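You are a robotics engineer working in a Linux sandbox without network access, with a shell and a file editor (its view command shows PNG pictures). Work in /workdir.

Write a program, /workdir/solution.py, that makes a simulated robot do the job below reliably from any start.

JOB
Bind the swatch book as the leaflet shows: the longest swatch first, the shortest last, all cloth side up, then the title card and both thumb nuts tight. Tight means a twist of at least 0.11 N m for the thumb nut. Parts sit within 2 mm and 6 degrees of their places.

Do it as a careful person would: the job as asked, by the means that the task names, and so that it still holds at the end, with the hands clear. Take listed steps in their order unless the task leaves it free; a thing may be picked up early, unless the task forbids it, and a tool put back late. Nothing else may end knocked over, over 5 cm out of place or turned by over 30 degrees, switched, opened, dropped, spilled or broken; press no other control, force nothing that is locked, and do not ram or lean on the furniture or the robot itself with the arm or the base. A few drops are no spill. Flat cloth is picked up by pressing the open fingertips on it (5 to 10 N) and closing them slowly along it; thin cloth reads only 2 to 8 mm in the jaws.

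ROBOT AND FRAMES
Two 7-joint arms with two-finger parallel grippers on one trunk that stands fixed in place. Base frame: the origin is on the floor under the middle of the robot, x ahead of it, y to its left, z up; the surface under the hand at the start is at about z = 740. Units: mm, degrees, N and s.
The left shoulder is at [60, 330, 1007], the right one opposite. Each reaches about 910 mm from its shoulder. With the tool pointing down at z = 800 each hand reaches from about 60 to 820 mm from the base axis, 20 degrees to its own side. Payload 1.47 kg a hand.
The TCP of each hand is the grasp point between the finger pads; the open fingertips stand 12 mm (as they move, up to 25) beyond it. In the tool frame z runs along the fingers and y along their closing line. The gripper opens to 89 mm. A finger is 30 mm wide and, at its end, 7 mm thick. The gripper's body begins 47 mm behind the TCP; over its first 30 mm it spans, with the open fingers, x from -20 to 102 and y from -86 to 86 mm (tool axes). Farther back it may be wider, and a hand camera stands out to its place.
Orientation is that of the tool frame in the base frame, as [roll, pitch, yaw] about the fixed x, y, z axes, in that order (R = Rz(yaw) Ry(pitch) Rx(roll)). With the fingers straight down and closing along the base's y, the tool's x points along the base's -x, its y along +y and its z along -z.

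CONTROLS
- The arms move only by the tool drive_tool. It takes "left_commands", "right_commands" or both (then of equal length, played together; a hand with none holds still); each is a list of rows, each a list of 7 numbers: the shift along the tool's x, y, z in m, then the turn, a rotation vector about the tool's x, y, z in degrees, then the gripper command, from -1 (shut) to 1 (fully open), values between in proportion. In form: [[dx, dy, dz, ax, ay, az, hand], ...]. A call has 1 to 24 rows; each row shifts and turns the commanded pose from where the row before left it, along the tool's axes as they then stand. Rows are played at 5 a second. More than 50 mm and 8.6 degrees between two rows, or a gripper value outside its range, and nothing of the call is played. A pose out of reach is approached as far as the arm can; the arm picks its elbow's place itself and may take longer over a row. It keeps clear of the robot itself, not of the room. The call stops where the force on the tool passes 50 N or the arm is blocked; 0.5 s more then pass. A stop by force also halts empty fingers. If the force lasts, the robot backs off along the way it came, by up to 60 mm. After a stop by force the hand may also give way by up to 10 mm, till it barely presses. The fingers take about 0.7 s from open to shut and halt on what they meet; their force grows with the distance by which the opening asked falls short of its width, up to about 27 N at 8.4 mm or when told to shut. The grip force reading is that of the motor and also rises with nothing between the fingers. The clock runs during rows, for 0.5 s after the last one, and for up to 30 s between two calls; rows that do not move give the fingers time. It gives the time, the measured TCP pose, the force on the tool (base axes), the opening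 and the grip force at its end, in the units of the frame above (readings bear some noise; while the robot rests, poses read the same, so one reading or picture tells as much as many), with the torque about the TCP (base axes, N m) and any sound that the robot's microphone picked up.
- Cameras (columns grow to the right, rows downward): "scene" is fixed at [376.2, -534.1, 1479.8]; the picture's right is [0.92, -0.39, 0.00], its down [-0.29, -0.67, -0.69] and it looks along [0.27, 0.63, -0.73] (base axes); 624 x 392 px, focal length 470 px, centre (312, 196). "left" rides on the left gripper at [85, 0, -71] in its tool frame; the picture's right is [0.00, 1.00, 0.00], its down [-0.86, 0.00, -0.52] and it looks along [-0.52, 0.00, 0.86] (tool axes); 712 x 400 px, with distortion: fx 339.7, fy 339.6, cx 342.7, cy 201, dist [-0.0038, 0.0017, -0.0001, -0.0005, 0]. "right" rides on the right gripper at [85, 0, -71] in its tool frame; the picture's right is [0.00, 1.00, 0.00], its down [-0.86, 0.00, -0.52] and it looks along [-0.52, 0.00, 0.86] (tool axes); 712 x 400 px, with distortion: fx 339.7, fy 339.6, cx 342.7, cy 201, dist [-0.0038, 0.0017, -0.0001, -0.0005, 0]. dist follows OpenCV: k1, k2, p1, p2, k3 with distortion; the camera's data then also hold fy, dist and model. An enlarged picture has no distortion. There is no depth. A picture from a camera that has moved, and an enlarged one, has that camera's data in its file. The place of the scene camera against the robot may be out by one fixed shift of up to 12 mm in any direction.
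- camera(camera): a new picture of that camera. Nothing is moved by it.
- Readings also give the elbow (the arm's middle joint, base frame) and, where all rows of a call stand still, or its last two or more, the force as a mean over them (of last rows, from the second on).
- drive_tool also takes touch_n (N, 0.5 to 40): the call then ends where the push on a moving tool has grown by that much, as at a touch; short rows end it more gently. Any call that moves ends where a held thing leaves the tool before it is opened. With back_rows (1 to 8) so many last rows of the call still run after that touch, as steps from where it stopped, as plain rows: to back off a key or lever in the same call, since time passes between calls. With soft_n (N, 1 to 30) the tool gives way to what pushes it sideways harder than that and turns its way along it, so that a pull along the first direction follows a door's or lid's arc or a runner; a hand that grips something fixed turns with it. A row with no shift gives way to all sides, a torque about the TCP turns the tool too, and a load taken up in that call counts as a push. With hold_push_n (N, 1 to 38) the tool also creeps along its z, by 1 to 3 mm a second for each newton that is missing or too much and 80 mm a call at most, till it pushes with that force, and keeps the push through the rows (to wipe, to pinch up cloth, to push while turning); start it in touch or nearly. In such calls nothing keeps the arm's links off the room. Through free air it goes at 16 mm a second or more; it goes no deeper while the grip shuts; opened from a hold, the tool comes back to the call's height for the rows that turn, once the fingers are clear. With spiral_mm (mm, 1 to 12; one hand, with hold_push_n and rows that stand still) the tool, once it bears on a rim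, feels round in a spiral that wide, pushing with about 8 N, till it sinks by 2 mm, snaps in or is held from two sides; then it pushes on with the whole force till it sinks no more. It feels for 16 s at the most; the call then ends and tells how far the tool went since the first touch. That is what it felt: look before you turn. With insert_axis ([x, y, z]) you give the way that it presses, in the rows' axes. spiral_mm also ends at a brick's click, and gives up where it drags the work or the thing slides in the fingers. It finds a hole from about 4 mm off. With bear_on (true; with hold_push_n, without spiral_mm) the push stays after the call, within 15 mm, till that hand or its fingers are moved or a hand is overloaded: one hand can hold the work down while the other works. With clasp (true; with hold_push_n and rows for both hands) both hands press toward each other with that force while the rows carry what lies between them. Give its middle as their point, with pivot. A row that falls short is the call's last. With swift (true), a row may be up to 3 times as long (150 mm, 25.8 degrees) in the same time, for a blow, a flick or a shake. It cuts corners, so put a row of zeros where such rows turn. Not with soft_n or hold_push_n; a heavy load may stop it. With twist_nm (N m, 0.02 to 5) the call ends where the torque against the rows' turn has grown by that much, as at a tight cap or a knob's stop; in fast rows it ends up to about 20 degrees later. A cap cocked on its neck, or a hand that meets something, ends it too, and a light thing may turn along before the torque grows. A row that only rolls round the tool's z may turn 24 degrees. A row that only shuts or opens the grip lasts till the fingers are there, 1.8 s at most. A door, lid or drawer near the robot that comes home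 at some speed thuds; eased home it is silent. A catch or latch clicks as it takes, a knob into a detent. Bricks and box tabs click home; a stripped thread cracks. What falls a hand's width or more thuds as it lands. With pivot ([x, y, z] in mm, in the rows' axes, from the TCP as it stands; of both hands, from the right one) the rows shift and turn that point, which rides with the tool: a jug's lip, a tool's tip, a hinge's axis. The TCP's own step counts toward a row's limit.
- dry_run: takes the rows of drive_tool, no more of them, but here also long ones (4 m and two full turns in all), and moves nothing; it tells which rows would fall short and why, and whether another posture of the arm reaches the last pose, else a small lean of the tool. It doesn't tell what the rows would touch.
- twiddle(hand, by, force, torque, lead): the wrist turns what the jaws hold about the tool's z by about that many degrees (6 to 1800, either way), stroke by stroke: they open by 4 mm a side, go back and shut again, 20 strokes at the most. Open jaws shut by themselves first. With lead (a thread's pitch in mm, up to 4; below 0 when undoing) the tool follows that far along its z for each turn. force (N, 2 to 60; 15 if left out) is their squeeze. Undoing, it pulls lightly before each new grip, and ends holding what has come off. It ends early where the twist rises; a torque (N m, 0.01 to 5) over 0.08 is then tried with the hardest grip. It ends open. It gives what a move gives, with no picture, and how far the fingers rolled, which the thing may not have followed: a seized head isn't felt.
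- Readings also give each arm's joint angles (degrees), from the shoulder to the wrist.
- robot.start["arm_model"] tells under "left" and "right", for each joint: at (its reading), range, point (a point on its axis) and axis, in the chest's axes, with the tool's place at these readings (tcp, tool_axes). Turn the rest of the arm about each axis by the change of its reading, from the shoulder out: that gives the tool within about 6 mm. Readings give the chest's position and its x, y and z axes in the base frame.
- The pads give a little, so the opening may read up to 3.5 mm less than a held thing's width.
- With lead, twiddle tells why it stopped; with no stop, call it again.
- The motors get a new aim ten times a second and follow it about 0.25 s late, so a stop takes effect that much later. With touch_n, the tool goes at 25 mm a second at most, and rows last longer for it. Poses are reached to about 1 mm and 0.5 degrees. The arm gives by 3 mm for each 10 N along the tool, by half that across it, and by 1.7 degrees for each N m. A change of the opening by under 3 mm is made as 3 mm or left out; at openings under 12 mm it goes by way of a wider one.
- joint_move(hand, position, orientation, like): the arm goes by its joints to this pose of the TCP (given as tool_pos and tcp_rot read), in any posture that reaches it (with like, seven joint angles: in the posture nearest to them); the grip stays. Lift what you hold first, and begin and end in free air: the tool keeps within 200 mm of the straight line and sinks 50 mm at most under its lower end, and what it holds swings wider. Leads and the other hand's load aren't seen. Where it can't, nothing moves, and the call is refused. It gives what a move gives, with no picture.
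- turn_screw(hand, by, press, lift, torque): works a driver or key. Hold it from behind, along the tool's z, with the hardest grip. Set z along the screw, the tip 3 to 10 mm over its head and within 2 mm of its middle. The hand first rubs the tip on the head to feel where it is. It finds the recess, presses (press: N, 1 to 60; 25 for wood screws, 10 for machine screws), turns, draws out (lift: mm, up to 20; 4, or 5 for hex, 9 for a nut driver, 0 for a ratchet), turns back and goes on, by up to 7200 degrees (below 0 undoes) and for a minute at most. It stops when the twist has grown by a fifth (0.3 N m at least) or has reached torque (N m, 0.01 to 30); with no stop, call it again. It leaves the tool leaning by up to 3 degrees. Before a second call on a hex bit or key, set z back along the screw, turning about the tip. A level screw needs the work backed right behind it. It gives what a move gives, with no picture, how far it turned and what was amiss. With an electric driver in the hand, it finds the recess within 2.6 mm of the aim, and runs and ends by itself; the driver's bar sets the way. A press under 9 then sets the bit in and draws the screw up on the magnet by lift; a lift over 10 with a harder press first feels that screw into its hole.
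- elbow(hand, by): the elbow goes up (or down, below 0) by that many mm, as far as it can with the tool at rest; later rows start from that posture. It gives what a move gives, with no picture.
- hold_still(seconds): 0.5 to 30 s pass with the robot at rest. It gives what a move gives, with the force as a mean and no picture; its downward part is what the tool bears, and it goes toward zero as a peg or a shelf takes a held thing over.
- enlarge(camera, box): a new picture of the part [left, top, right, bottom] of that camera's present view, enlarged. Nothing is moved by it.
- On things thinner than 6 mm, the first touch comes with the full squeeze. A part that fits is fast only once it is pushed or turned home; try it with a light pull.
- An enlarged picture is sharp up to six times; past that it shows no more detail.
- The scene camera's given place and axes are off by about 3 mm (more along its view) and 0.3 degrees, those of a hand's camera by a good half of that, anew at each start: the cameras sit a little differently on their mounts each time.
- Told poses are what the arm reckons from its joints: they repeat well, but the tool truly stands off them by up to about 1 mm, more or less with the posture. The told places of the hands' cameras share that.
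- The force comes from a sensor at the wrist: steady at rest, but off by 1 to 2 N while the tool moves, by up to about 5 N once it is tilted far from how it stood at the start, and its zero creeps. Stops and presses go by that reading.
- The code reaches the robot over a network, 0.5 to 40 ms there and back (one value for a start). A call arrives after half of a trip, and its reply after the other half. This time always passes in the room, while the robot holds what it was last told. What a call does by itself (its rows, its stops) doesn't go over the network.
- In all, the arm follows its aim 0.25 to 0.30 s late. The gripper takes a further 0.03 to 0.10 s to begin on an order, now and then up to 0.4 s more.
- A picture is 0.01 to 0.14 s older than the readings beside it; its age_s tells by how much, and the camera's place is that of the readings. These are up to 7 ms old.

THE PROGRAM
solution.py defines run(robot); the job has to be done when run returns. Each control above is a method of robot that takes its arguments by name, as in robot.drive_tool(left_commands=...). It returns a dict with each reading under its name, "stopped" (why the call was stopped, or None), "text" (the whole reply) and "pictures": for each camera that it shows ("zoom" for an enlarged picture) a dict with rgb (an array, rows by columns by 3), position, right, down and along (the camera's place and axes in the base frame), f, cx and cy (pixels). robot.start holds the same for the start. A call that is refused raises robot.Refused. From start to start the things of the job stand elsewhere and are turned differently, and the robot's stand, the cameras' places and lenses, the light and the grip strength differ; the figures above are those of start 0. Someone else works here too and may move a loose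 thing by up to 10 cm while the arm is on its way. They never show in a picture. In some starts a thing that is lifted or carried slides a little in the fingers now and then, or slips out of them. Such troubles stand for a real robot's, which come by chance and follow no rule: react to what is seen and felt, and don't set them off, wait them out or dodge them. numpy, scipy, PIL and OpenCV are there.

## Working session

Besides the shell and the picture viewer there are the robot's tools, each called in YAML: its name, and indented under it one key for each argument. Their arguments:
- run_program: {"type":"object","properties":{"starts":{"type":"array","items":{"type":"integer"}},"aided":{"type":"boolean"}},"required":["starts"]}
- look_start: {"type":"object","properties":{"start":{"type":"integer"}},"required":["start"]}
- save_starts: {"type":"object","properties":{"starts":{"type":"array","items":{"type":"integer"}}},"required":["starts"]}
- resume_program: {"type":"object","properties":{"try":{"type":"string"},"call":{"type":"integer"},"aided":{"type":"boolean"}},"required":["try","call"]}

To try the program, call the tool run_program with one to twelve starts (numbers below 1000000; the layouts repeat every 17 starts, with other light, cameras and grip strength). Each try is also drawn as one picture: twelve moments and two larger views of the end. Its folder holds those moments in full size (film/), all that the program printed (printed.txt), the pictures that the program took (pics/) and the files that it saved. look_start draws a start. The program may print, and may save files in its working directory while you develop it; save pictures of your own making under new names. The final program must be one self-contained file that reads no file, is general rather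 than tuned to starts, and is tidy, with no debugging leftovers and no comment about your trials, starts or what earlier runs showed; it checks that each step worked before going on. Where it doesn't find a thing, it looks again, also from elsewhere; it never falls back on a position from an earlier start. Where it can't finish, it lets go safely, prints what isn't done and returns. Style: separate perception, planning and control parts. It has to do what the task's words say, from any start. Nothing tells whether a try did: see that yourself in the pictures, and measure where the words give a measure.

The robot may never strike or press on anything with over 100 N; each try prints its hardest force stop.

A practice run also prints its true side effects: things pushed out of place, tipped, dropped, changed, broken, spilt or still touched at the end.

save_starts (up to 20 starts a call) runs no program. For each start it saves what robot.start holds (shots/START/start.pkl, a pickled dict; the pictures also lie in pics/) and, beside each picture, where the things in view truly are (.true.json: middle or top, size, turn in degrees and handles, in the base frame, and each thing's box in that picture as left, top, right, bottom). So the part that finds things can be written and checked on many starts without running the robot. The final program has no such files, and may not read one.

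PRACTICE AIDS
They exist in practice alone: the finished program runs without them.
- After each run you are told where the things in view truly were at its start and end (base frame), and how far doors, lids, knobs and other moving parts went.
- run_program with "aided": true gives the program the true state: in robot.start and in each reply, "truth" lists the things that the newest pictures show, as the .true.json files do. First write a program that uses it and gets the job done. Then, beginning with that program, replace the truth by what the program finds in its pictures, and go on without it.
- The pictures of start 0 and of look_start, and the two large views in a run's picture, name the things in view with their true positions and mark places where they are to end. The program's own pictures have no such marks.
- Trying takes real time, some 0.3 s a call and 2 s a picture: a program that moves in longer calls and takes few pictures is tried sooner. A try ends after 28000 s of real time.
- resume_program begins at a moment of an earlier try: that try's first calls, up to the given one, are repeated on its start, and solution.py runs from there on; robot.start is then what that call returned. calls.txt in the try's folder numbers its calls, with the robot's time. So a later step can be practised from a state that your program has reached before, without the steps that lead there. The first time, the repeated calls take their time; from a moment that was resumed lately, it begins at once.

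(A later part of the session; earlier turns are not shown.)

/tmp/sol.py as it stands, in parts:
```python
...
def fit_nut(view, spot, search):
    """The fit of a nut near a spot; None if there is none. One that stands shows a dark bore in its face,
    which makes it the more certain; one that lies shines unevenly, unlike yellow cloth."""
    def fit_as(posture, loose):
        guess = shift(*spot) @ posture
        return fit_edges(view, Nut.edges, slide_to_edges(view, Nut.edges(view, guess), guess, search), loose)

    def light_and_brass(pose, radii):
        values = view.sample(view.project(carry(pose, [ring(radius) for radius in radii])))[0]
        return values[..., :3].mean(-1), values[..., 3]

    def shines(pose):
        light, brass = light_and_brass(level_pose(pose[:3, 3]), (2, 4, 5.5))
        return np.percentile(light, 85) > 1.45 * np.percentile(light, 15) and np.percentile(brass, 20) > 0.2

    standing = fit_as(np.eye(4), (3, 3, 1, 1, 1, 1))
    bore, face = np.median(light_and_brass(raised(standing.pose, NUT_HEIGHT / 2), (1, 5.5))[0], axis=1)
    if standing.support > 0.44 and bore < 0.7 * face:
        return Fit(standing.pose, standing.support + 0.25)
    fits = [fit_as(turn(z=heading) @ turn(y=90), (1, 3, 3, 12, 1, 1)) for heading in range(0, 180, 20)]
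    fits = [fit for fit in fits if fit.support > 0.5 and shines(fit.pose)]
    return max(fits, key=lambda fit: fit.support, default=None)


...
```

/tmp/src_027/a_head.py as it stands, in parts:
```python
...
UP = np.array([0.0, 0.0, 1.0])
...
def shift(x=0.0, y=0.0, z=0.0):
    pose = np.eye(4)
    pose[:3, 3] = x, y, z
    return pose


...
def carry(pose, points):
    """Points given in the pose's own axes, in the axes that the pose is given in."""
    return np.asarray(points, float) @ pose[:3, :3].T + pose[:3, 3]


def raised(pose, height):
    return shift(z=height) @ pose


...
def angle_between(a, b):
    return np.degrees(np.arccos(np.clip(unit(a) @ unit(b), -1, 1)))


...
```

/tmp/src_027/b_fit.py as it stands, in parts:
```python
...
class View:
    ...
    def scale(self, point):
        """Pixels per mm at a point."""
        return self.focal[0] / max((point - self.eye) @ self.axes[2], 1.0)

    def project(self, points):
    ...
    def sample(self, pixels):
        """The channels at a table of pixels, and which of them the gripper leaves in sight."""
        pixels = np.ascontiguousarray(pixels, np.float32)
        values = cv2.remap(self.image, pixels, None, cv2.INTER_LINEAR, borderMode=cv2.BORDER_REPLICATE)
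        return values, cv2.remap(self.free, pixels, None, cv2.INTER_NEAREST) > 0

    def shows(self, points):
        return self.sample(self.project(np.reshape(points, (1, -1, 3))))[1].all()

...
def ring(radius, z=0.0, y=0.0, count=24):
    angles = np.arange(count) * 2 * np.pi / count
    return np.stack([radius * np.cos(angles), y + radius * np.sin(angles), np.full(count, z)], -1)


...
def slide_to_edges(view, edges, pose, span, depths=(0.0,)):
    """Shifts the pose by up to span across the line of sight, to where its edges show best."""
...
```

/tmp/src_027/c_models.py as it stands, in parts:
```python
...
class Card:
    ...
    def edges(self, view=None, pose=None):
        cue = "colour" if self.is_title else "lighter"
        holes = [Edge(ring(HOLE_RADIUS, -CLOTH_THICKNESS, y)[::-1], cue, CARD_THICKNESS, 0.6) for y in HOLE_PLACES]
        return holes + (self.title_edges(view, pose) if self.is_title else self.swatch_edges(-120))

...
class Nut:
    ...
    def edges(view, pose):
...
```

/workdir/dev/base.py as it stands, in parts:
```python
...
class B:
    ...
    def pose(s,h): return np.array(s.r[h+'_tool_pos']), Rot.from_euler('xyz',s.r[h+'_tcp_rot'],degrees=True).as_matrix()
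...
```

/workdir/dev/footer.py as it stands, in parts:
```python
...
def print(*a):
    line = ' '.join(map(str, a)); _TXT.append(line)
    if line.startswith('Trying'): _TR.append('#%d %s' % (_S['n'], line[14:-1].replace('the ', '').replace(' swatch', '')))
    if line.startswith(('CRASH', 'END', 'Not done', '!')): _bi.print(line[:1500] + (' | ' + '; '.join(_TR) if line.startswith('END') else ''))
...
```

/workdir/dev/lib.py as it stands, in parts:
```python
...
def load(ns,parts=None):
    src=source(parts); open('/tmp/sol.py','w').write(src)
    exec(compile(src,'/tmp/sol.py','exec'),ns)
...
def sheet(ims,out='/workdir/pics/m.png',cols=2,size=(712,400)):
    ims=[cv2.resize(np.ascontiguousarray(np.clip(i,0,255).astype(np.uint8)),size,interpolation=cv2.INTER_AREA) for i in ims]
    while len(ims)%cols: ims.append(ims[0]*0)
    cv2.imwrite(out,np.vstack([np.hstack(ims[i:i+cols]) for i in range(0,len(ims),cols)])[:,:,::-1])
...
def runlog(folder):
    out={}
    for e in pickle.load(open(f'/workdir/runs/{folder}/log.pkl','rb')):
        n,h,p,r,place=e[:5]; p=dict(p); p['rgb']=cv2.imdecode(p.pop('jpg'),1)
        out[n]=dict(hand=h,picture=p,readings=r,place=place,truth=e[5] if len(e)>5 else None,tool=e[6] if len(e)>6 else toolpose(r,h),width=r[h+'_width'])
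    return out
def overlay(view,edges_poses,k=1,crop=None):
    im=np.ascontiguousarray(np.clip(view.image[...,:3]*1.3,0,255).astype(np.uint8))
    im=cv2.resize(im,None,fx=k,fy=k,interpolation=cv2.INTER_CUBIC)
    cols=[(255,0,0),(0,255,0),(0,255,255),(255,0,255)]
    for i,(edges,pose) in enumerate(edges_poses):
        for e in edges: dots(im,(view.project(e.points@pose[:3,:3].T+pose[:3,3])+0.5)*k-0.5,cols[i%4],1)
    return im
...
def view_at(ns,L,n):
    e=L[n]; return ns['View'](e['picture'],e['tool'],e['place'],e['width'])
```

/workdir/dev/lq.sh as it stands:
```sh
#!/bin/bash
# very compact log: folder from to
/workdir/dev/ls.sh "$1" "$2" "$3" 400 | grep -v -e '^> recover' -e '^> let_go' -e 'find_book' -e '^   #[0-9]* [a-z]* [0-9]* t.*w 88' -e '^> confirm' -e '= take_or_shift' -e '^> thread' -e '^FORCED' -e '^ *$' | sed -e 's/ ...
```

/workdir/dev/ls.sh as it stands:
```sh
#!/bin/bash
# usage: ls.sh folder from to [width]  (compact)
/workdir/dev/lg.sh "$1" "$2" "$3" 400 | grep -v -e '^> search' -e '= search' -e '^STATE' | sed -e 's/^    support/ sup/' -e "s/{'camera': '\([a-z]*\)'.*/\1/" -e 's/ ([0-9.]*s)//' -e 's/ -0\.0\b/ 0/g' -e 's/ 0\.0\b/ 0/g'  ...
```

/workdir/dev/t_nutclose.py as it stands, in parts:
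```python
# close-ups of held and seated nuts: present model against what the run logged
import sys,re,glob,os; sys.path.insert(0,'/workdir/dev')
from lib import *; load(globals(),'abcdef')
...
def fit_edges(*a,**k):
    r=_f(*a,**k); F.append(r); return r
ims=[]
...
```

View /workdir/pics/m.png

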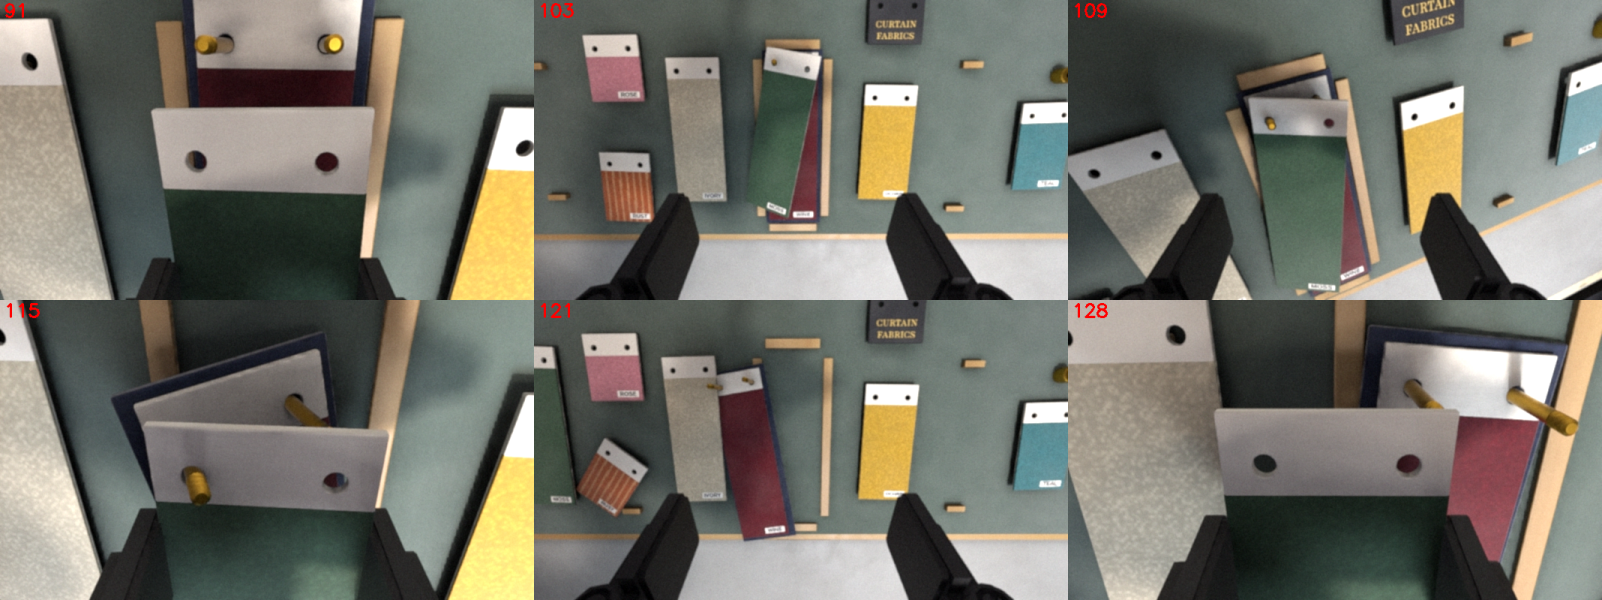

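```bash
cd /workdir && python - <<'E'
import re,glob,collections
rows=[]
for f in sorted(glob.glob('runs/02[0-8]*/log.txt')):
    cur=None
    for l in open(f):
        m=re.match(r'> pick_up Card\((\d+) <([^|]*)\|(\S+) (\S+) \S+>\) Grip\((\w+) tool<[^|]*\|(\S+) (\S+) \S+> d([\d.]+) o(\d+) c\S+ goal<\S+ \S+ (\S+)\|',l)
        if m:
            cur=dict(f=f.split('/')[1],d=float(m[8]),roll=float(m[3]),final=float(m[10])>785,res=[]); rows.append(cur)
        elif cur is not None:
            if '= thread' in l: cur['res'].append('T' if 'True' in l else 'F')
            if l.startswith('Trying'): cur['res'].append(l[14:].strip()[:40]); cur=None
            elif l.startswith('> bind') or l.startswith('> close') or l.startswith('> take_or'): cur=None
for fin in (True,False):
    C=collections.defaultdict(collections.Counter)
    for r in rows:
        if r['final']!=fin: continue
        key='d<3.5' if r['d']<3.5 else 'd<5' if r['d']<5 else 'd<6.9' if r['d']<6.9 else 'deep'
        res=re.sub(r'\d+ mm swatch|title card|left|right','',' '.join(r['res'])); res='DROP' if 'DROP' in res else res
        C[key][res]+=1
    print('final' if fin else 'relay')
    for k in sorted(C): print('  ',k,dict(C[k]))
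E
dev/lq.sh 028_start11 312 388 200
```

```text
final
   d<3.5 {'the  slipped out of the jaw': 3, 'T': 27, 'F T': 1, 'DROP': 6, 'the  hand lost its load.': 1, "T the  doesn't lie on the stack.": 1}
   d<5 {'F F F the  would not go onto the ': 1, "F the posts don't show.": 1, 'the  slipped out of the jaw': 1, 'T': 6, 'DROP': 1, 'the  hand lost its load.': 1, 'F T': 1}
   d<6.9 {'the jaws missed the .': 1, 'T': 2}
   deep {'T': 253, 'the  hand was stopped: stopped in ro': 4, 'F T': 15, 'DROP': 99, 'the  hand lost its load.': 6, "T the  doesn't lie on the stack.": 2, 'the jaws missed the .': 2, 'the  hand fell short of its aim.': 1, 'F F F the  would not go onto the pos': 1, 'F F T': 1, "the posts don't show.": 2}
relay
   d<3.5 {'the jaws missed the .': 9, '': 14, 'DROP': 5, 'the fingers met something beside the 150': 1, 'the fingers met something beside the 182': 6}
   d<5 {'': 3}
   d<6.9 {'the jaws missed the .': 1, '': 2}
   deep {'the jaws missed the .': 2, '': 10, 'the  hand met something on its way.': 1, 'DROP': 1}
#313 pic   = fit_nut Fit(<634.6 -40.8 756.5|0.1 0.1 0> 1.01)
  = settled <634.2 -41.0 755.9|-0.0 0 0>
> pick_up Nut(<634.2 -41.0 755.9|-0.0 0 0> Linf) Grip(left tool<634.2 -41.0 778.1|180.0 0 20.0> d10.0 o31 c0.3 goal<664.3 166.2 797.6|0.0 0 0.1>)
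#314 L 3 [634.0 -40.6 789.9] [179.9 0 19.9] F [-0.1 0.7 0.2] w 30.8  
#315 L feel6 [634.3 -41.4 778.3] [179.9 0 19.9] F [-0.3 0.8 0.2] w 30.8  
#316 L 2 [634.3 -41.4 778.3] [179.9 0 19.9] F [0.3 0.4 -0.1] w 16.8  
> set_on_post Nut(<634.2 -41.0 755.9|-0.0 0 0> Linf) -18.00
#317 L 6 [638.7 130.1 829.8] [-179.8 -0.1 3.5] F [-0.2 0.3 -0.2] w 28.8  
#318 L 2 [638.9 131.6 830.0] [-179.8 -0.1 3.5] F [-0.4 0.5 -0.4] w 0  
Trying again: DROP .
#319 L 2 [638.9 131.6 830.0] [-179.8 -0.1 3.5] F [0.1 0.6 -0.4] w 30.8  
#320 L 2 [639.2 131.4 870.6] [-179.8 -0.1 3.5] F [0.0 0.6 -0.1] w 30.8  
#322 pic   = loc 5 -> <666.5 184.5 790.5|0.0 0 0.1> sup 0.94
> close -18.00
#324 pic > take Nut(
#326 pic   = fit_nut Fit(<639.3 83.8 756.6|-164.5 89.7 -79.6> 0.81)
  = settled <639.8 83.8 757.4|-164.5 89.7 -79.6>
  = choose_slide Nut(<639.8 83.8 757.4|-164.5 89.7 -79.6> Linf) L [] -> Slide(left push o14 way[ 8. 22.  0.] c1.0 <630.2 56.9 784.1|180.0 0 -19.6>)
> slide Nut(<639.8 83.8 757.4|-164.5 89.7 -79.6> Linf) Slide(left push o14 way[ 8. 22.  0.] c1.0 <630.2 56.9 784.1|180.0 0 -19.6>)
#328 L 2 [630.3 56.7 834.6] [-180.0 0.1 -19.6] F [-0.1 0.5 -0.3] w 14.5  
#329 L 2 [630.0 57.2 798.0] [-180.0 0.1 -19.6] F [0.0 0.4 -0.3] w 14.5  
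#330 L feel3 [630.0 57.1 783.7] [-180.0 0.1 -19.6] F [-0.3 0.3 -0.4] w 14.5  
#331 L {'touch_n': 4.199999999999999} [638.1 78.7 783.7] [-180.0 0.1 -19.6] F [-0.1 0.8 -0.2] w 14.5  
#332 L feel6 [637.3 76.7 783.9] [-180.0 0.1 -19.6] F [-0.4 0.6 0.2] w 14.5  
#333 L 2 [637.3 76.8 824.2] [-180.0 0 -19.6] F [-0.3 0.6 -0.1] w 14.5  
> take Nut(
#335 pic   = fit_nut None
Trying again: a thumb nut is no longer where it was.
#337 pic   = loc 5 -> <666.8 184.5 790.5|-0.0 0 0.1> sup 0.94
> close -18.00
> take Nut(
#339 pic   = fit_nut Fit(<692.2 17.0 755.9|-178.1 89.8 -20.7> 0.60)
  = settled <693.1 17.6 757.5|-178.1 89.8 -20.7>
  = choose_slide Nut(<693.1 17.6 757.5|-178.1 89.8 -20.7> Linf) L [] -> Slide(left push o14 way[-15.  18.   0.] c2.2 <709.5 -2.3 787.2|180.0 -15.0 -50.7>)
> slide Nut(<693.1 17.6 757.5|-178.1 89.8 -20.7> Linf) Slide(left push o14 way[-15.  18.   0.] c2.2 <709.5 -2.3 787.2|180.0 -15.0 -50.7>)
#341 L 2 [710.0 -2.2 838.2] [179.8 -14.9 -50.8] F [-0.2 0.4 -0.1] w 13.5  
#342 L 2 [708.2 -2.4 800.5] [-179.9 -14.9 -50.5] F [-0.5 0.5 -0.6] w 13.5  
#343 L feel3 [710.1 -2.4 789.1] [-179.9 -15.0 -50.5] F [-0.1 0.4 -0.2] w 13.5  
#344 L {'touch_n': 4.199999999999999} [696.1 15.7 789.1] [-179.9 -15.1 -50.9] F [-0.1 -0.1 1.5] w 13.5  
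#345 L feel6 [696.9 14.1 787.8] [-179.8 -15.0 -51.0] F [-0.3 0.8 0] w 13.5  
#346 L 2 [698.0 14.1 828.8] [-179.8 -15.1 -51.0] F [-0.3 0.7 -0.6] w 13.5  
> take Nut(
#348 pic   = fit_nut Fit(<685.5 25.5 754.0|-175.4 90.0 -152.6> 0.62)
  = settled <687.4 24.8 757.4|-175.4 90.0 -152.6>
> pick_up Nut(<687.4 24.8 757.4|-175.4 90.0 -152.6> Linf) Grip(left tool<696.6 28.7 775.0|180.0 0 22.9> d16.0 o31 c2.6 goal<674.4 34.2 759.1|0.0 28.0 -89.9>)
#350 L 3 [696.7 28.8 794.2] [180.0 0.1 22.9] F [-0.1 0.6 -0.1] w 31.5  
#351 L feel6 [697.0 29.2 775.3] [180.0 0 22.9] F [-0.4 0.8 -0.1] w 31.5  
#352 L 2 [697.0 29.1 775.4] [180.0 0 22.9] F [-0.1 0.6 -0.2] w 15.5  
> put_down <674.4 34.2 759.1|0.0 28.0 -89.9>
#353 L 19 [674.4 45.7 790.2] [-179.7 -61.9 -90.1] F [-0.8 1.4 0.3] w 15.5  
#354 L feel3 [674.6 45.5 788.7] [-179.7 -61.8 -90.1] F [-0.7 0.7 0.3] w 15.5 STOP row 3 
#355 L 2 [674.9 45.7 788.8] [-179.6 -61.8 -90.5] F [-0.1 0.9 0.1] w 30.8  
#356 L 2 [674.8 45.0 829.7] [-179.6 -61.8 -90.6] F [-0.1 1.0 0.2] w 30.8  
> take Nut(
#358 pic   = fit_nut Fit(<675.9 39.1 757.7|0.0 0.1 0> 0.90)
  = settled <674.9 38.8 755.9|-0.0 0 0>
> pick_up Nut(<674.9 38.8 755.9|-0.0 0 0> Linf) Grip(left tool<674.9 38.8 778.0|180.0 0 0> d10.0 o31 c0.0 goal<664.3 166.2 797.6|0.0 0 0.1>)
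#360 L 3 [674.8 40.0 790.8] [-179.9 -0.2 0.1] F [-0.3 0.7 0.1] w 30.8  
#361 L feel6 [674.9 38.2 778.2] [-179.9 -0.2 0] F [-0.5 0.7 0.2] w 30.8  
#362 L 2 [674.8 37.9 778.6] [179.9 0 0] F [-0.2 0.6 0.1] w 15.5  
> set_on_post Nut(<674.9 38.8 755.9|-0.0 0 0> Linf) -18.00
#363 L 7 [641.2 165.8 829.0] [179.9 0 0] F [-0.2 0.6 0.1] w 15.5  
#364 pic   = loc 5 -> <641.0 165.5 806.9|0.0 -0.3 0> sup 0.88
  = loc 4 -> <664.0 184.0 790.6|-0.0 0 0.1> sup 0.96
#365 L 3 [664.2 167.0 822.5] [179.9 0 0] F [-0.7 0.6 -0.1] w 15.5  
#366 L 2 [664.0 165.6 822.8] [179.9 0 0] F [-0.6 0.5 -0.3] w 15.5  
#367 L 2 [664.0 167.1 822.5] [179.9 0 0] F [-0.5 0.7 -0.2] w 15.5  
#368 L 2 [664.4 165.8 822.7] [-179.4 -0.1 0] F [-0.6 0.4 0.1] w 15.5  
#369 L feel3 [664.0 165.8 816.7] [180.0 0 0.1] F [-0.3 0.8 -0.1] w 15.5 STOP row 8 
#370 twiddle L {'hand': 'left' 'by': 1800 'lead': 0.8 'torque': 0.15} [664.3 165.6 814.4] [179.2 0 159.7] F [-0.4 0.5 0] w 24.8  ['fingers rolled: 1100.0' 'strokes: 7']
#371 twiddle L {'hand': 'left' 'by': 1800 'lead': 0.8 'torque': 0.15} [664.2 167.1 813.0] [-179.5 1.0 -133.7] F [-1.0 0.6 0.1] w 24.8 the twist at the wrist rose to the torque asked for ['fingers roll
#372 L 2 [664.4 167.1 843.0] [-179.5 1.0 -133.7] F [-0.7 0.6 -0.1] w 25.2  
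#373 L 5 [664.1 167.5 843.3] [-179.4 -0.8 -26.5] F [-0.7 1.1 0.7] w 25.2  
> sight_nut -18.00
#375 pic   = loc 4 -> <664.0 166.3 789.7|-0.0 0.1 0.1> sup 0.88
  = sight_nut  -> <664.0 166.3 789.7|-0.0 0.1 0.1>
> close 18.00
> take Nut(
#377 joint_move L {'hand': 'left' 'position': [330.3 501.0 997.4] 'orientation': [179.8 -0.1 -0.2] 'like': [0.0 15.0 0 115.0 0 50.0 0]} [330.8 500.7 997.0] [179.9 -0.1 -0.2] F [-0.8 0.6 0] w 88.8  
#379 pic   = fit_nut Fit(<816.3 -147.1 747.1|176.9 89.9 -81.7> 0.60)
  = settled <816.7 -147.1 748.5|176.9 89.9 -81.7>
  = choose_slide Nut(<816.7 -147.1 748.5|176.9 89.9 -81.7> Linf) R [] -> None
Trying again: there is no room to take a thumb nut.
#381 pic   = loc 5 -> <665.7 184.4 790.4|0.0 -0.1 0.1> sup 0.94
> close 18.00
> take Nut(
#383 pic   = fit_nut Fit(<817.3 -146.5 747.8|0.0 0.2 0> 0.78)
  = settled <817.2 -146.5 747.0|-0.0 0 0>
#385 pic   = fit_nut Fit(<816.3 -146.3 746.9|-0.3 89.9 86.5> 0.62)
  = settled <816.7 -146.3 748.5|-0.3 89.9 86.5>
  = choose_slide Nut(<816.7 -146.3 748.5|-0.3 89.9 86.5> Linf) R [] -> None
Trying again: there is no room to take a thumb nut.
#387 pic   = loc 5 -> <665.9 184.7 790.4|0.0 -0.1 0.2> sup 0.92
> close 18.00
> take Nut(
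```

```bash
cd /workdir && cat dev/t_nutclose.py | head -50; python - <<'E'
import sys; sys.path.insert(0,'/workdir/dev')
from lib import *
load(globals())
L=runlog('028_start11'); ims=[]
for n in (379,383,385,409,339,348):
    v=view_at(globals(),L,n)
    T=[t for t in L[n]['truth'] if 'nut' in t['name']]
    ref=np.array([817,-147,747.]) if n>370 else np.array([690,20,757.])
    t=min(T,key=lambda t:np.linalg.norm(t['centre']-ref)); p=np.array(t['centre'])
    st=fit_edges(v,Nut.edges,slide_to_edges(v,Nut.edges(v,shift(*p)),shift(*p),9),(3,3,1,1,1,1))
    vals=v.sample(v.project(carry(raised(st.pose,7),[ring(r) for r in (1,5.5)])))[0][...,:3].mean(-1)
    print(n,t['centre'],t['tilt'],'eye',v.eye.round(),'standing',st.pose[:3,3].round(1),round(st.support,2),np.median(vals,axis=1).round())
    c=v.project(p).astype(int); k=6
    raw=cv2.resize(np.ascontiguousarray(L[n]['picture']['rgb']),None,fx=k,fy=k,interpolation=cv2.INTER_CUBIC)
    ov=overlay(v,[(Nut.edges(v,st.pose),st.pose)],k)
    for im in (raw,ov): ims.append(im[max(c[1]-35,0)*k:(c[1]+35)*k,max(c[0]-35,0)*k:(c[0]+35)*k])
sheet(ims,cols=4,size=(360,360))
E
```

```text
# close-ups of held and seated nuts: present model against what the run logged
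import sys,re,glob,os; sys.path.insert(0,'/workdir/dev')
from lib import *; load(globals(),'abcdef')
def P(s):
    a,b=s.split('|'); T=shift(*np.array(a.split(),float)); T[:3,:3]=Rotation.from_euler('xyz',np.array(b.split(),float),degrees=True).as_matrix(); return T
_f=fit_edges; F=[]
def fit_edges(*a,**k):
    r=_f(*a,**k); F.append(r); return r
ims=[]
for d in sorted(glob.glob('/workdir/runs/0[123][0-9]*')):
    f=os.path.basename(d)
    if not os.path.exists(d+'/log.txt') or f<(sys.argv[1] if len(sys.argv)>1 else '019'): continue
    T=open(d+'/log.txt').read().split('\n'); L=None
    for i,line in enumerate(T):
        m=re.match(r'\s+#(\d+) enlarge',line)
        if m: n=int(m[1])
        m=re.match(r'\s+= locate <(.*?)> (\d+) (\[2, 0.30, 2.*?\]|\[0.05.*?\]) ([\d.]+) -> (None|<(.*?)>)',line)
        if m:
            L=L or runlog(f); v=view_at(globals(),L,n); F.clear(); p=locate(v,Nut.edges,P(m[1]),int(m[2]),eval(m[3]),float(m[4]))
            s=max(x.support for x in F if p is None or x.pose is p); old=P(m[6]) if m[6] else None
            t='%s/%d %.2f was%s'%(f[1:3]+'_'+f[9:],n,s,T[i+1].split()[-1])
            if p is None or old is None or distance(p,old)>0.5 or s<0.6: print(t,'held' if m[2]=='5' else 'seat',None if p is None or old is None else (p-old)[:3,3])
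            q=P(m[1]) if p is None else p; im=overlay(v,[(Nut.edges(v,q),q)],1); im=cv2.copyMakeBorder(im,150,150,150,150,0); c=v.project(q[:3,3]).astype(int)+150; r=int(13*v.scale(q[:3,3]))
            im=cv2.resize(im[c[1]-r:c[1]+r,c[0]-r:c[0]+r],(180,180),interpolation=cv2.INTER_AREA); cv2.putText(im,t,(2,12),0,0.42,(0,255,255),1); ims.append(im)
print(len(ims)); sheet(ims[:100],cols=11,size=(180,180))
379 [817.0, -147.0, 747.0] 0 eye [ 865. -148.  927.] standing [ 817.5 -147.1  746.4] 0.66 [21. 23.]
383 [817.0, -147.0, 747.0] 0 eye [ 836. -148.  910.] standing [ 817.2 -146.5  746.6] 0.54 [ 4. 55.]
385 [817.0, -147.0, 747.0] 0 eye [ 863. -148.  927.] standing [ 817.4 -146.3  746.4] 0.58 [19. 21.]
409 [817.0, -147.0, 747.0] 0 eye [ 863. -148.  927.] standing [ 817.4 -146.9  746.4] 0.62 [18. 20.]
339 [692.0, 18.0, 757.0] 90 eye [777.  64. 900.] standing [693.   18.7 756.7] 0.6 [139.  64.]
348 [687.0, 25.0, 757.0] 90 eye [770.  -4. 902.] standing [687.8  23.8 756. ] 0.46 [143.  70.]
```

View /workdir/pics/m.png

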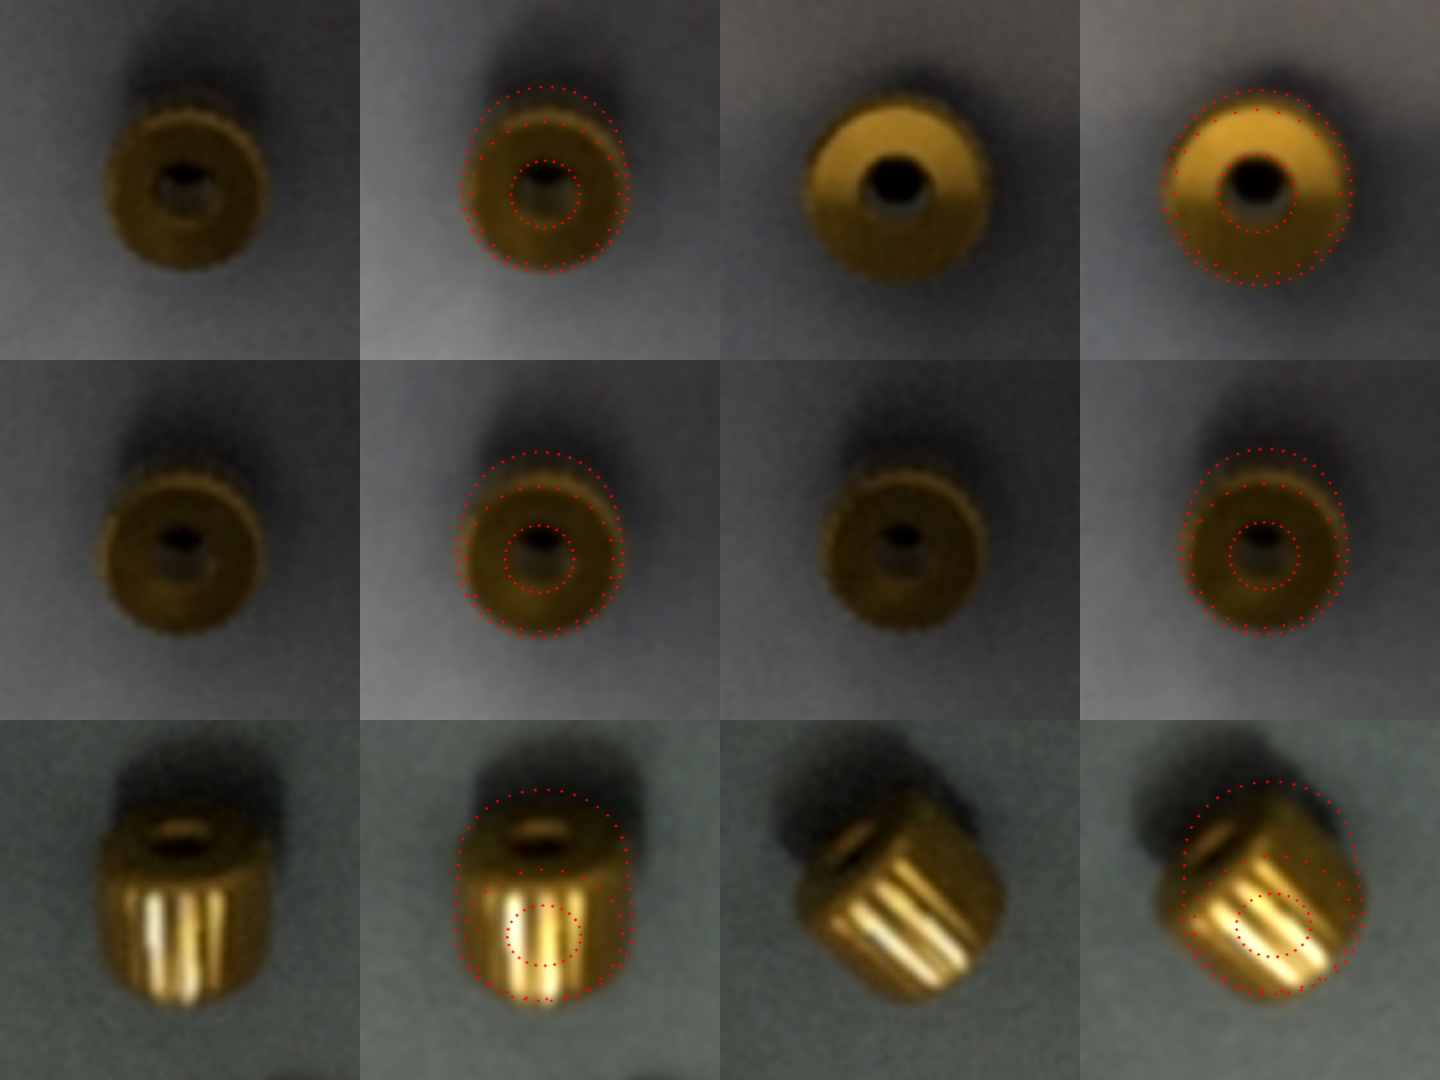

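```bash
cd /workdir && cat dev/t_findnut.py && cat > dev/t_bore.py <<'E'
import sys,os,pickle; sys.path.insert(0,'/workdir/dev')
from lib import *; load(globals(),'abcdef')
from multiprocessing import Pool
def one(f):
    rows=[]
    try: L=runlog(f)
    except Exception: return rows
    for n,e in sorted(L.items()):
        if not e['truth'] or 'dist' not in e['picture'] or e['width']<80: continue
        v=view_at(globals(),L,n)
        for t in e['truth']:
            if 'nut' not in t['name'] or t['centre'][2]>785: continue
            p=np.array(t['centre'])
            if not v.shows(carry(shift(*p),ring(11))) or angle_between(v.eye-p,UP)>50: continue
            st=fit_edges(v,Nut.edges,slide_to_edges(v,Nut.edges(v,shift(*p)),shift(*p),6),(3,3,1,1,1,1))
            vals=v.sample(v.project(carry(raised(st.pose,7),[ring(r) for r in (1,5.5)])))[0]
            c=v.project(p); r=int(13*v.scale(p))+1
            crop=cv2.resize(cv2.getRectSubPix(np.ascontiguousarray(e['picture']['rgb']),(2*r,2*r),tuple(map(float,c))),(80,80),interpolation=cv2.INTER_CUBIC)
            rows.append(dict(f=f,n=n,tilt=t['tilt'],d=np.linalg.norm(v.eye-p),ang=angle_between(v.eye-p,UP),sup=st.support,vals=vals,crop=crop,p=p))
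    return rows
runs=[os.path.basename(d) for d in sorted(glob.glob('/workdir/runs/0*')) if os.path.exists(d+'/log.pkl')]
with Pool(2) as P: R=sum(P.map(one,runs,1),[])
pickle.dump(R,open('/tmp/bore.pkl','wb')); print(len(R))
E
OMP_NUM_THREADS=1 timeout 570 python dev/t_bore.py && python - <<'E'
import pickle,numpy as np
R=pickle.load(open('/tmp/bore.pkl','rb'))
up=np.array([min(r['tilt'],180-r['tilt'])<20 for r in R]); ly=np.array([abs(r['tilt']-90)<25 for r in R]); near=np.array([r['d']<230 for r in R]); sup=np.array([r['sup'] for r in R])
V=np.array([r['vals'] for r in R])
feats={'light':np.median(V[...,:3].mean(-1),axis=2),'red':np.median(V[...,0],axis=2),'r-b':np.median(V[...,0]-V[...,2],axis=2),'r-b/2':np.median(V[...,0]-V[...,2]/2,axis=2)}
for name,m in (('near',near),('far',~near)):
    print(name,'standing',(up&m).sum(),'lying',(ly&m).sum(),'sup standing',np.percentile(sup[up&m],[0,1,5,50]).round(2),'lying',np.percentile(sup[ly&m],[50,90,100]).round(2))
    for k,F in feats.items():
        q=F[:,0]/np.maximum(F[:,1],1)
        print('   %-6s standing'%k,np.percentile(q[up&m],[50,90,95,99,100]).round(2),'lying',np.percentile(q[ly&m&(sup>0.44)],[0,2,5,10,50]).round(2))
E
```

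```text
import sys,re,glob,os; sys.path.insert(0,'/workdir/dev')
from lib import *; load(globals(),'abcdef')
from multiprocessing import Pool
NUT_LIKENESS=0.3
def one(f):
    L=runlog(f); out=[]
    for n,e in L.items():
        if 'dist' not in e['picture'] or not e['truth'] or n<18: continue
        try: sc=scene_at(globals(),f,max(n,30))
        except ValueError: continue
        v=view_at(globals(),L,n); T=[t for t in e['truth'] if t['name']=='thumb nut']
        N=[x for x in find_nuts(v,756.,Relief(sc,sc.nuts,with_posts=False)) if not (sc.behind_leaflet(v,x.pose[:3,3]) or sc.before_post(v,x.pose[:3,3]))]
        for x in N:
            d=min([np.linalg.norm(x.pose[:2,3]-t['centre'][:2]) for t in T]+[99]); out.append((f,n,'real' if d<9 else 'phantom',x.likeness,x.upright,d,x.pose[:3,3]))
        for t in T:
            c=np.array(t['centre'],float)
            if v.shows(c+ring(12)) and np.linalg.norm(v.eye-c)<420 and not any(np.linalg.norm(x.pose[:2,3]-c[:2])<9 for x in N): out.append((f,n,'missed',0,t['tilt']<45,np.linalg.norm(v.eye-c),c))
    return out
if __name__=='__main__':
    R=sum(Pool(4).map(one,sys.argv[1:]),[])
    for k in ('real','phantom'):
        for up in (True,False):
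            a=np.array([r[3] for r in R if r[2]==k and r[4]==up]); print(k,'up' if up else 'lying',len(a),np.percentile(a,[0,5,25,50,75,95,100]) if len(a) else '', (a>0.58).sum())
    print('err',np.percentile([r[5] for r in R if r[2]=='real'],[50,90,100]))
    for r in [r for r in R if r[2]=='missed'][:12]+sorted([r for r in R if r[2]=='phantom'],key=lambda r:-r[3])[:12]: print(r)
572
near standing 159 lying 38 sup standing [0.43 0.51 0.55 0.79] lying [0.49 0.59 0.74]
   light  standing [0.09 0.25 0.91 1.01 1.06] lying [0.85 0.87 0.9  0.96 1.92]
   red    standing [0.12 0.29 0.76 0.84 0.86] lying [0.87 0.89 0.92 0.97 1.75]
   r-b    standing [ 0.13  1.69  4.5  34.25 73.33] lying [0.95 0.95 0.95 0.99 1.4 ]
   r-b/2  standing [0.11 0.51 0.64 0.7  0.72] lying [0.9  0.91 0.93 0.98 1.61]
far standing 350 lying 25 sup standing [0.62 0.65 0.69 0.8 ] lying [0.46 0.6  0.66]
   light  standing [0.13 0.2  0.23 0.3  0.38] lying [0.97 0.98 0.99 1.04 1.5 ]
   red    standing [0.18 0.24 0.27 0.35 0.44] lying [0.94 0.99 1.06 1.13 1.43]
   r-b    standing [ 0.22  0.41  0.52  0.8  12.48] lying [1.01 1.02 1.05 1.07 1.21]
   r-b/2  standing [0.2  0.28 0.31 0.43 0.57] lying [1.   1.04 1.09 1.16 1.33]
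```

```bash
cd /workdir && ls && wc -l src/*.py && cat src/c_models.py
```

```text
dev
pics
runs
shots
solution.py
src
start0
  166 src/a_head.py
  201 src/b_fit.py
  169 src/c_models.py
  180 src/d_find.py
  228 src/e_scene.py
  334 src/f_plan.py
  140 src/g_control.py
  521 src/h_job.py
 1939 total
# ======================================================================================
# Perception: the things' edges, and their poses from a guess
# ======================================================================================

@dataclass(eq=False)
class Card:
    length: int = None             # unknown while its tail hasn't shown
    pose: np.ndarray = None
    sharpness: float = 0.0         # how well it showed where its pose was taken; 0 while it is lost
    home: np.ndarray = None        # its pose on its blocks

    @property
    def is_title(self):
        return self.length == TITLE_LENGTH

    @property
    def name(self):
        return "the title card" if self.is_title else f"the {self.length} mm swatch"

    @property
    def rectangle(self):
        return HEADER_END - (self.length or TITLE_LENGTH), -CARD_WIDTH / 2, HEADER_END, CARD_WIDTH / 2

    @property
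    def box(self):
        return box_of(self.rectangle, -CARD_THICKNESS, 0)

    def lies_at(self, pose):
        return distance(self.pose, pose) < 9 and angle_between(self.pose[:3, 0], pose[:3, 0]) < 8

    def edges(self, view=None, pose=None):
        cue = "colour" if self.is_title else "lighter"
        holes = [Edge(ring(HOLE_RADIUS, -CLOTH_THICKNESS, y)[::-1], cue, CARD_THICKNESS, 0.6) for y in HOLE_PLACES]
        return holes + (self.title_edges(view, pose) if self.is_title else self.swatch_edges(-120))

    def stacked_edges(self, view, pose):
        """On the posts the holes are filled, and the header's end hardly shows against the ones under it."""
        return (self.title_edges(view, pose) if self.is_title else self.swatch_edges(-35))[1:]

    def swatch_edges(self, farthest):
        """The header's end and sides, and the cloth's edges as far as x = farthest."""
        tail, right, head, left = self.rectangle
        header = sides((CLOTH_START, right, head, left), -CLOTH_THICKNESS)
        cloth = sides((max(tail, farthest), right, CLOTH_START, left), step=4)
        return ([Edge(header[i], "colour", CARD_THICKNESS) for i in (0, 1, 3)] + [Edge(cloth[0], "darker", 0, 3)]
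                + [Edge(side, "colour", CARD_THICKNESS, 0.5) for side in cloth[1::2]])

    def title_edges(self, view, pose):
        """The title card is black all over: where a side face shows, its foot is the edge that is seen."""
        eye, edges = carry(inverse(pose), view.eye), []
        for side in sides(self.rectangle, -CLOTH_THICKNESS):
            face_shows = np.cross(side[-1] - side[0], eye - side[0])[2] < 0
            edges.append(Edge(side - face_shows * (CARD_THICKNESS - CLOTH_THICKNESS) * UP, "colour"))
        return edges


@dataclass(eq=False)
class Nut:
    pose: np.ndarray
    sharpness: float = 0.0
    likeness: float = 0.0          # the best support that its outline has had
    name = "a thumb nut"
    box = corners((-NUT_RADIUS, -NUT_RADIUS, -NUT_HEIGHT / 2), (NUT_RADIUS, NUT_RADIUS, NUT_HEIGHT / 2))

    @property
    def upright(self):
        return abs(self.pose[2, 2]) > 0.7

    @staticmethod
    def edges(view, pose):
        end = 1 if (view.eye - pose[:3, 3]) @ pose[:3, 2] > 0 else -1
        edges = [Edge(silhouette(view, pose, NUT_PROFILE), "shiny brass")]
        if abs(unit(view.eye - pose[:3, 3]) @ pose[:3, 2]) > 0.35:
            edges += [Edge(ring(radius, end * NUT_HEIGHT / 2)[::end], cue, 0, weight)
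                      for radius, cue, weight in ((NUT_FACE, "colour", 0.5), (NUT_MOUTH, "darker", 1.0))]
        return edges


def post_edges(view, pose, places=HOLE_PLACES):
    edges = []
    for y in places:
        outline = silhouette(view, pose, POST_PROFILE, y)
        edges += [Edge(outline[outline[:, 2] > POST_PROFILE[-1][1] + 0.01], "brass"),
                  Edge(ring(POST_PROFILE[0][0], y=y, count=16), "colour", 0, 0.5)]
    return edges


def rail_edges(*_):
    """The long sides of the wooden rails around the book's back."""
    return [Edge(side, "lighter") for rail in RAILS for side in sides(rail, RAIL_TOP, step=4) if len(side) > 4]


def finger_edges(opening):
    inner, tip = opening / 2, tip_reach(opening)
    lines = (((-14.3, inner, tip - 16), (-14.3, inner, tip - 4)),
             ((-12, inner, tip - 1.3), (11, inner, tip - 1.3)),
             ((15, inner + 3, tip - 1.3), (15, inner + 6, tip - 1.3)),
             ((15, inner + 7.8, tip - 3), (15, inner + 7.8, tip - 13)),
             ((15, inner + 8.7, tip - 19), (15, inner + 8.7, tip - 32)))
    runs = [np.linspace(*line, 8) for line in lines]
    return [Edge(run * (1, -1, 1), "darker") for run in runs] + [Edge(run[::-1], "darker") for run in runs]


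def locate_camera(picture, tool, opening):
    """Where the camera truly sits on the gripper, from the fingers' outline; None if that doesn't show."""
    view, edges = View(picture, tool, CAMERA_PLACE), finger_edges(opening)
    start = slide_to_edges(view, edges, tool, 5.0, np.arange(-5.0, 5.5))
    fit = fit_edges(view, lambda *_: edges, start, (3, 3, 3, 0.1, 0.1, 0.1), 1.2)
    return CAMERA_PLACE - (inverse(tool) @ fit.pose)[:3, 3] if fit.support > 0.75 else None


def locate(view, model, guess, search, loose, least_support):
    """The pose of a thing that is at most search away from the guess; None if it isn't there."""
    def drift(pose):
        return (inverse(guess) @ pose)[:3, 3]

    edges, spread = model(view, guess), np.maximum(loose[:3], 0.3)
    depths = np.linspace(-1, 1, 5) * spread[2] if spread[2] > 1 else (0.0,)
    drifts = [np.zeros(3)] + [drift(slide_to_edges(view, edges, guess, search, (depth,))) for depth in depths]
    most = 3 * np.array(loose[:3])
    fits = [fit_edges(view, model, guess @ shift(*np.clip(start, -most, most)), loose) for start in drifts]
    fit = max(fits, key=lambda fit: fit.support - 0.01 * np.sum((drift(fit.pose) / spread) ** 2))
    return fit.pose if fit.support >= least_support else None


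def fit_nut(view, spot, search):
    """The fit of a nut near a spot; None if there is none. One that stands shows a dark bore in its face,
    which makes it the more certain; one that lies shines unevenly, unlike yellow cloth."""
    def fit_as(posture, loose):
        guess = shift(*spot) @ posture
        return fit_edges(view, Nut.edges, slide_to_edges(view, Nut.edges(view, guess), guess, search), loose)

    def light_and_brass(pose, radii):
        values = view.sample(view.project(carry(pose, [ring(radius) for radius in radii])))[0]
        return values[..., :3].mean(-1), values[..., 3]

    def shines(pose):
        light, brass = light_and_brass(level_pose(pose[:3, 3]), (2, 4, 5.5))
        return np.percentile(light, 85) > 1.45 * np.percentile(light, 15) and np.percentile(brass, 20) > 0.2

    standing = fit_as(np.eye(4), (3, 3, 1, 1, 1, 1))
    bore, face = np.median(light_and_brass(raised(standing.pose, NUT_HEIGHT / 2), (1, 5.5))[0], axis=1)
    if standing.support > 0.44 and bore < 0.7 * face:
        return Fit(standing.pose, standing.support + 0.25)
    fits = [fit_as(turn(z=heading) @ turn(y=90), (1, 3, 3, 12, 1, 1)) for heading in range(0, 180, 20)]
    fits = [fit for fit in fits if fit.support > 0.5 and shines(fit.pose)]
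    return max(fits, key=lambda fit: fit.support, default=None)


def measure_length(view, pose):
    """A swatch's length, or None if its tail is hidden. The cloth ends at the first sharp change across it;
    a faint change counts only where the white label lies just before it."""
    xs = np.arange(CLOTH_START - 4, -230, -1.0)
    strip, seen = view.flatten(pose, xs, np.arange(-24.0, 25.0))
    label_side, plain_side = strip[:, :21, :3].mean(1), strip[:, -21:, :3].mean(1)
    level = plain_side.mean(1) + 12
    lighter = (label_side - plain_side).mean(1) / level
    places = np.arange(24, len(xs) - 4)
    change = np.array([np.abs(plain_side[i - 3:i].mean(0) - plain_side[i + 1:i + 4].mean(0)).max() / level[i - 2]
                       for i in places])
    label = np.array([lighter[i - 10:i - 4].mean() - max(lighter[i - 22:i - 14].mean(), lighter[i - 1:i + 2].mean())
                      for i in places])
    ends = np.flatnonzero((change > 0.25) | ((change > 0.04) & (label > 0.25)))
    if not len(ends):
        return None
    end = places[ends[0] + np.argmax(change[ends[0]:ends[0] + 6])]
    if seen[:end + 4].mean(1).min() < 0.9:
        return None
    return next((length for length in SWATCH_LENGTHS if abs(HEADER_END - xs[end] - length) < 6), None)
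```

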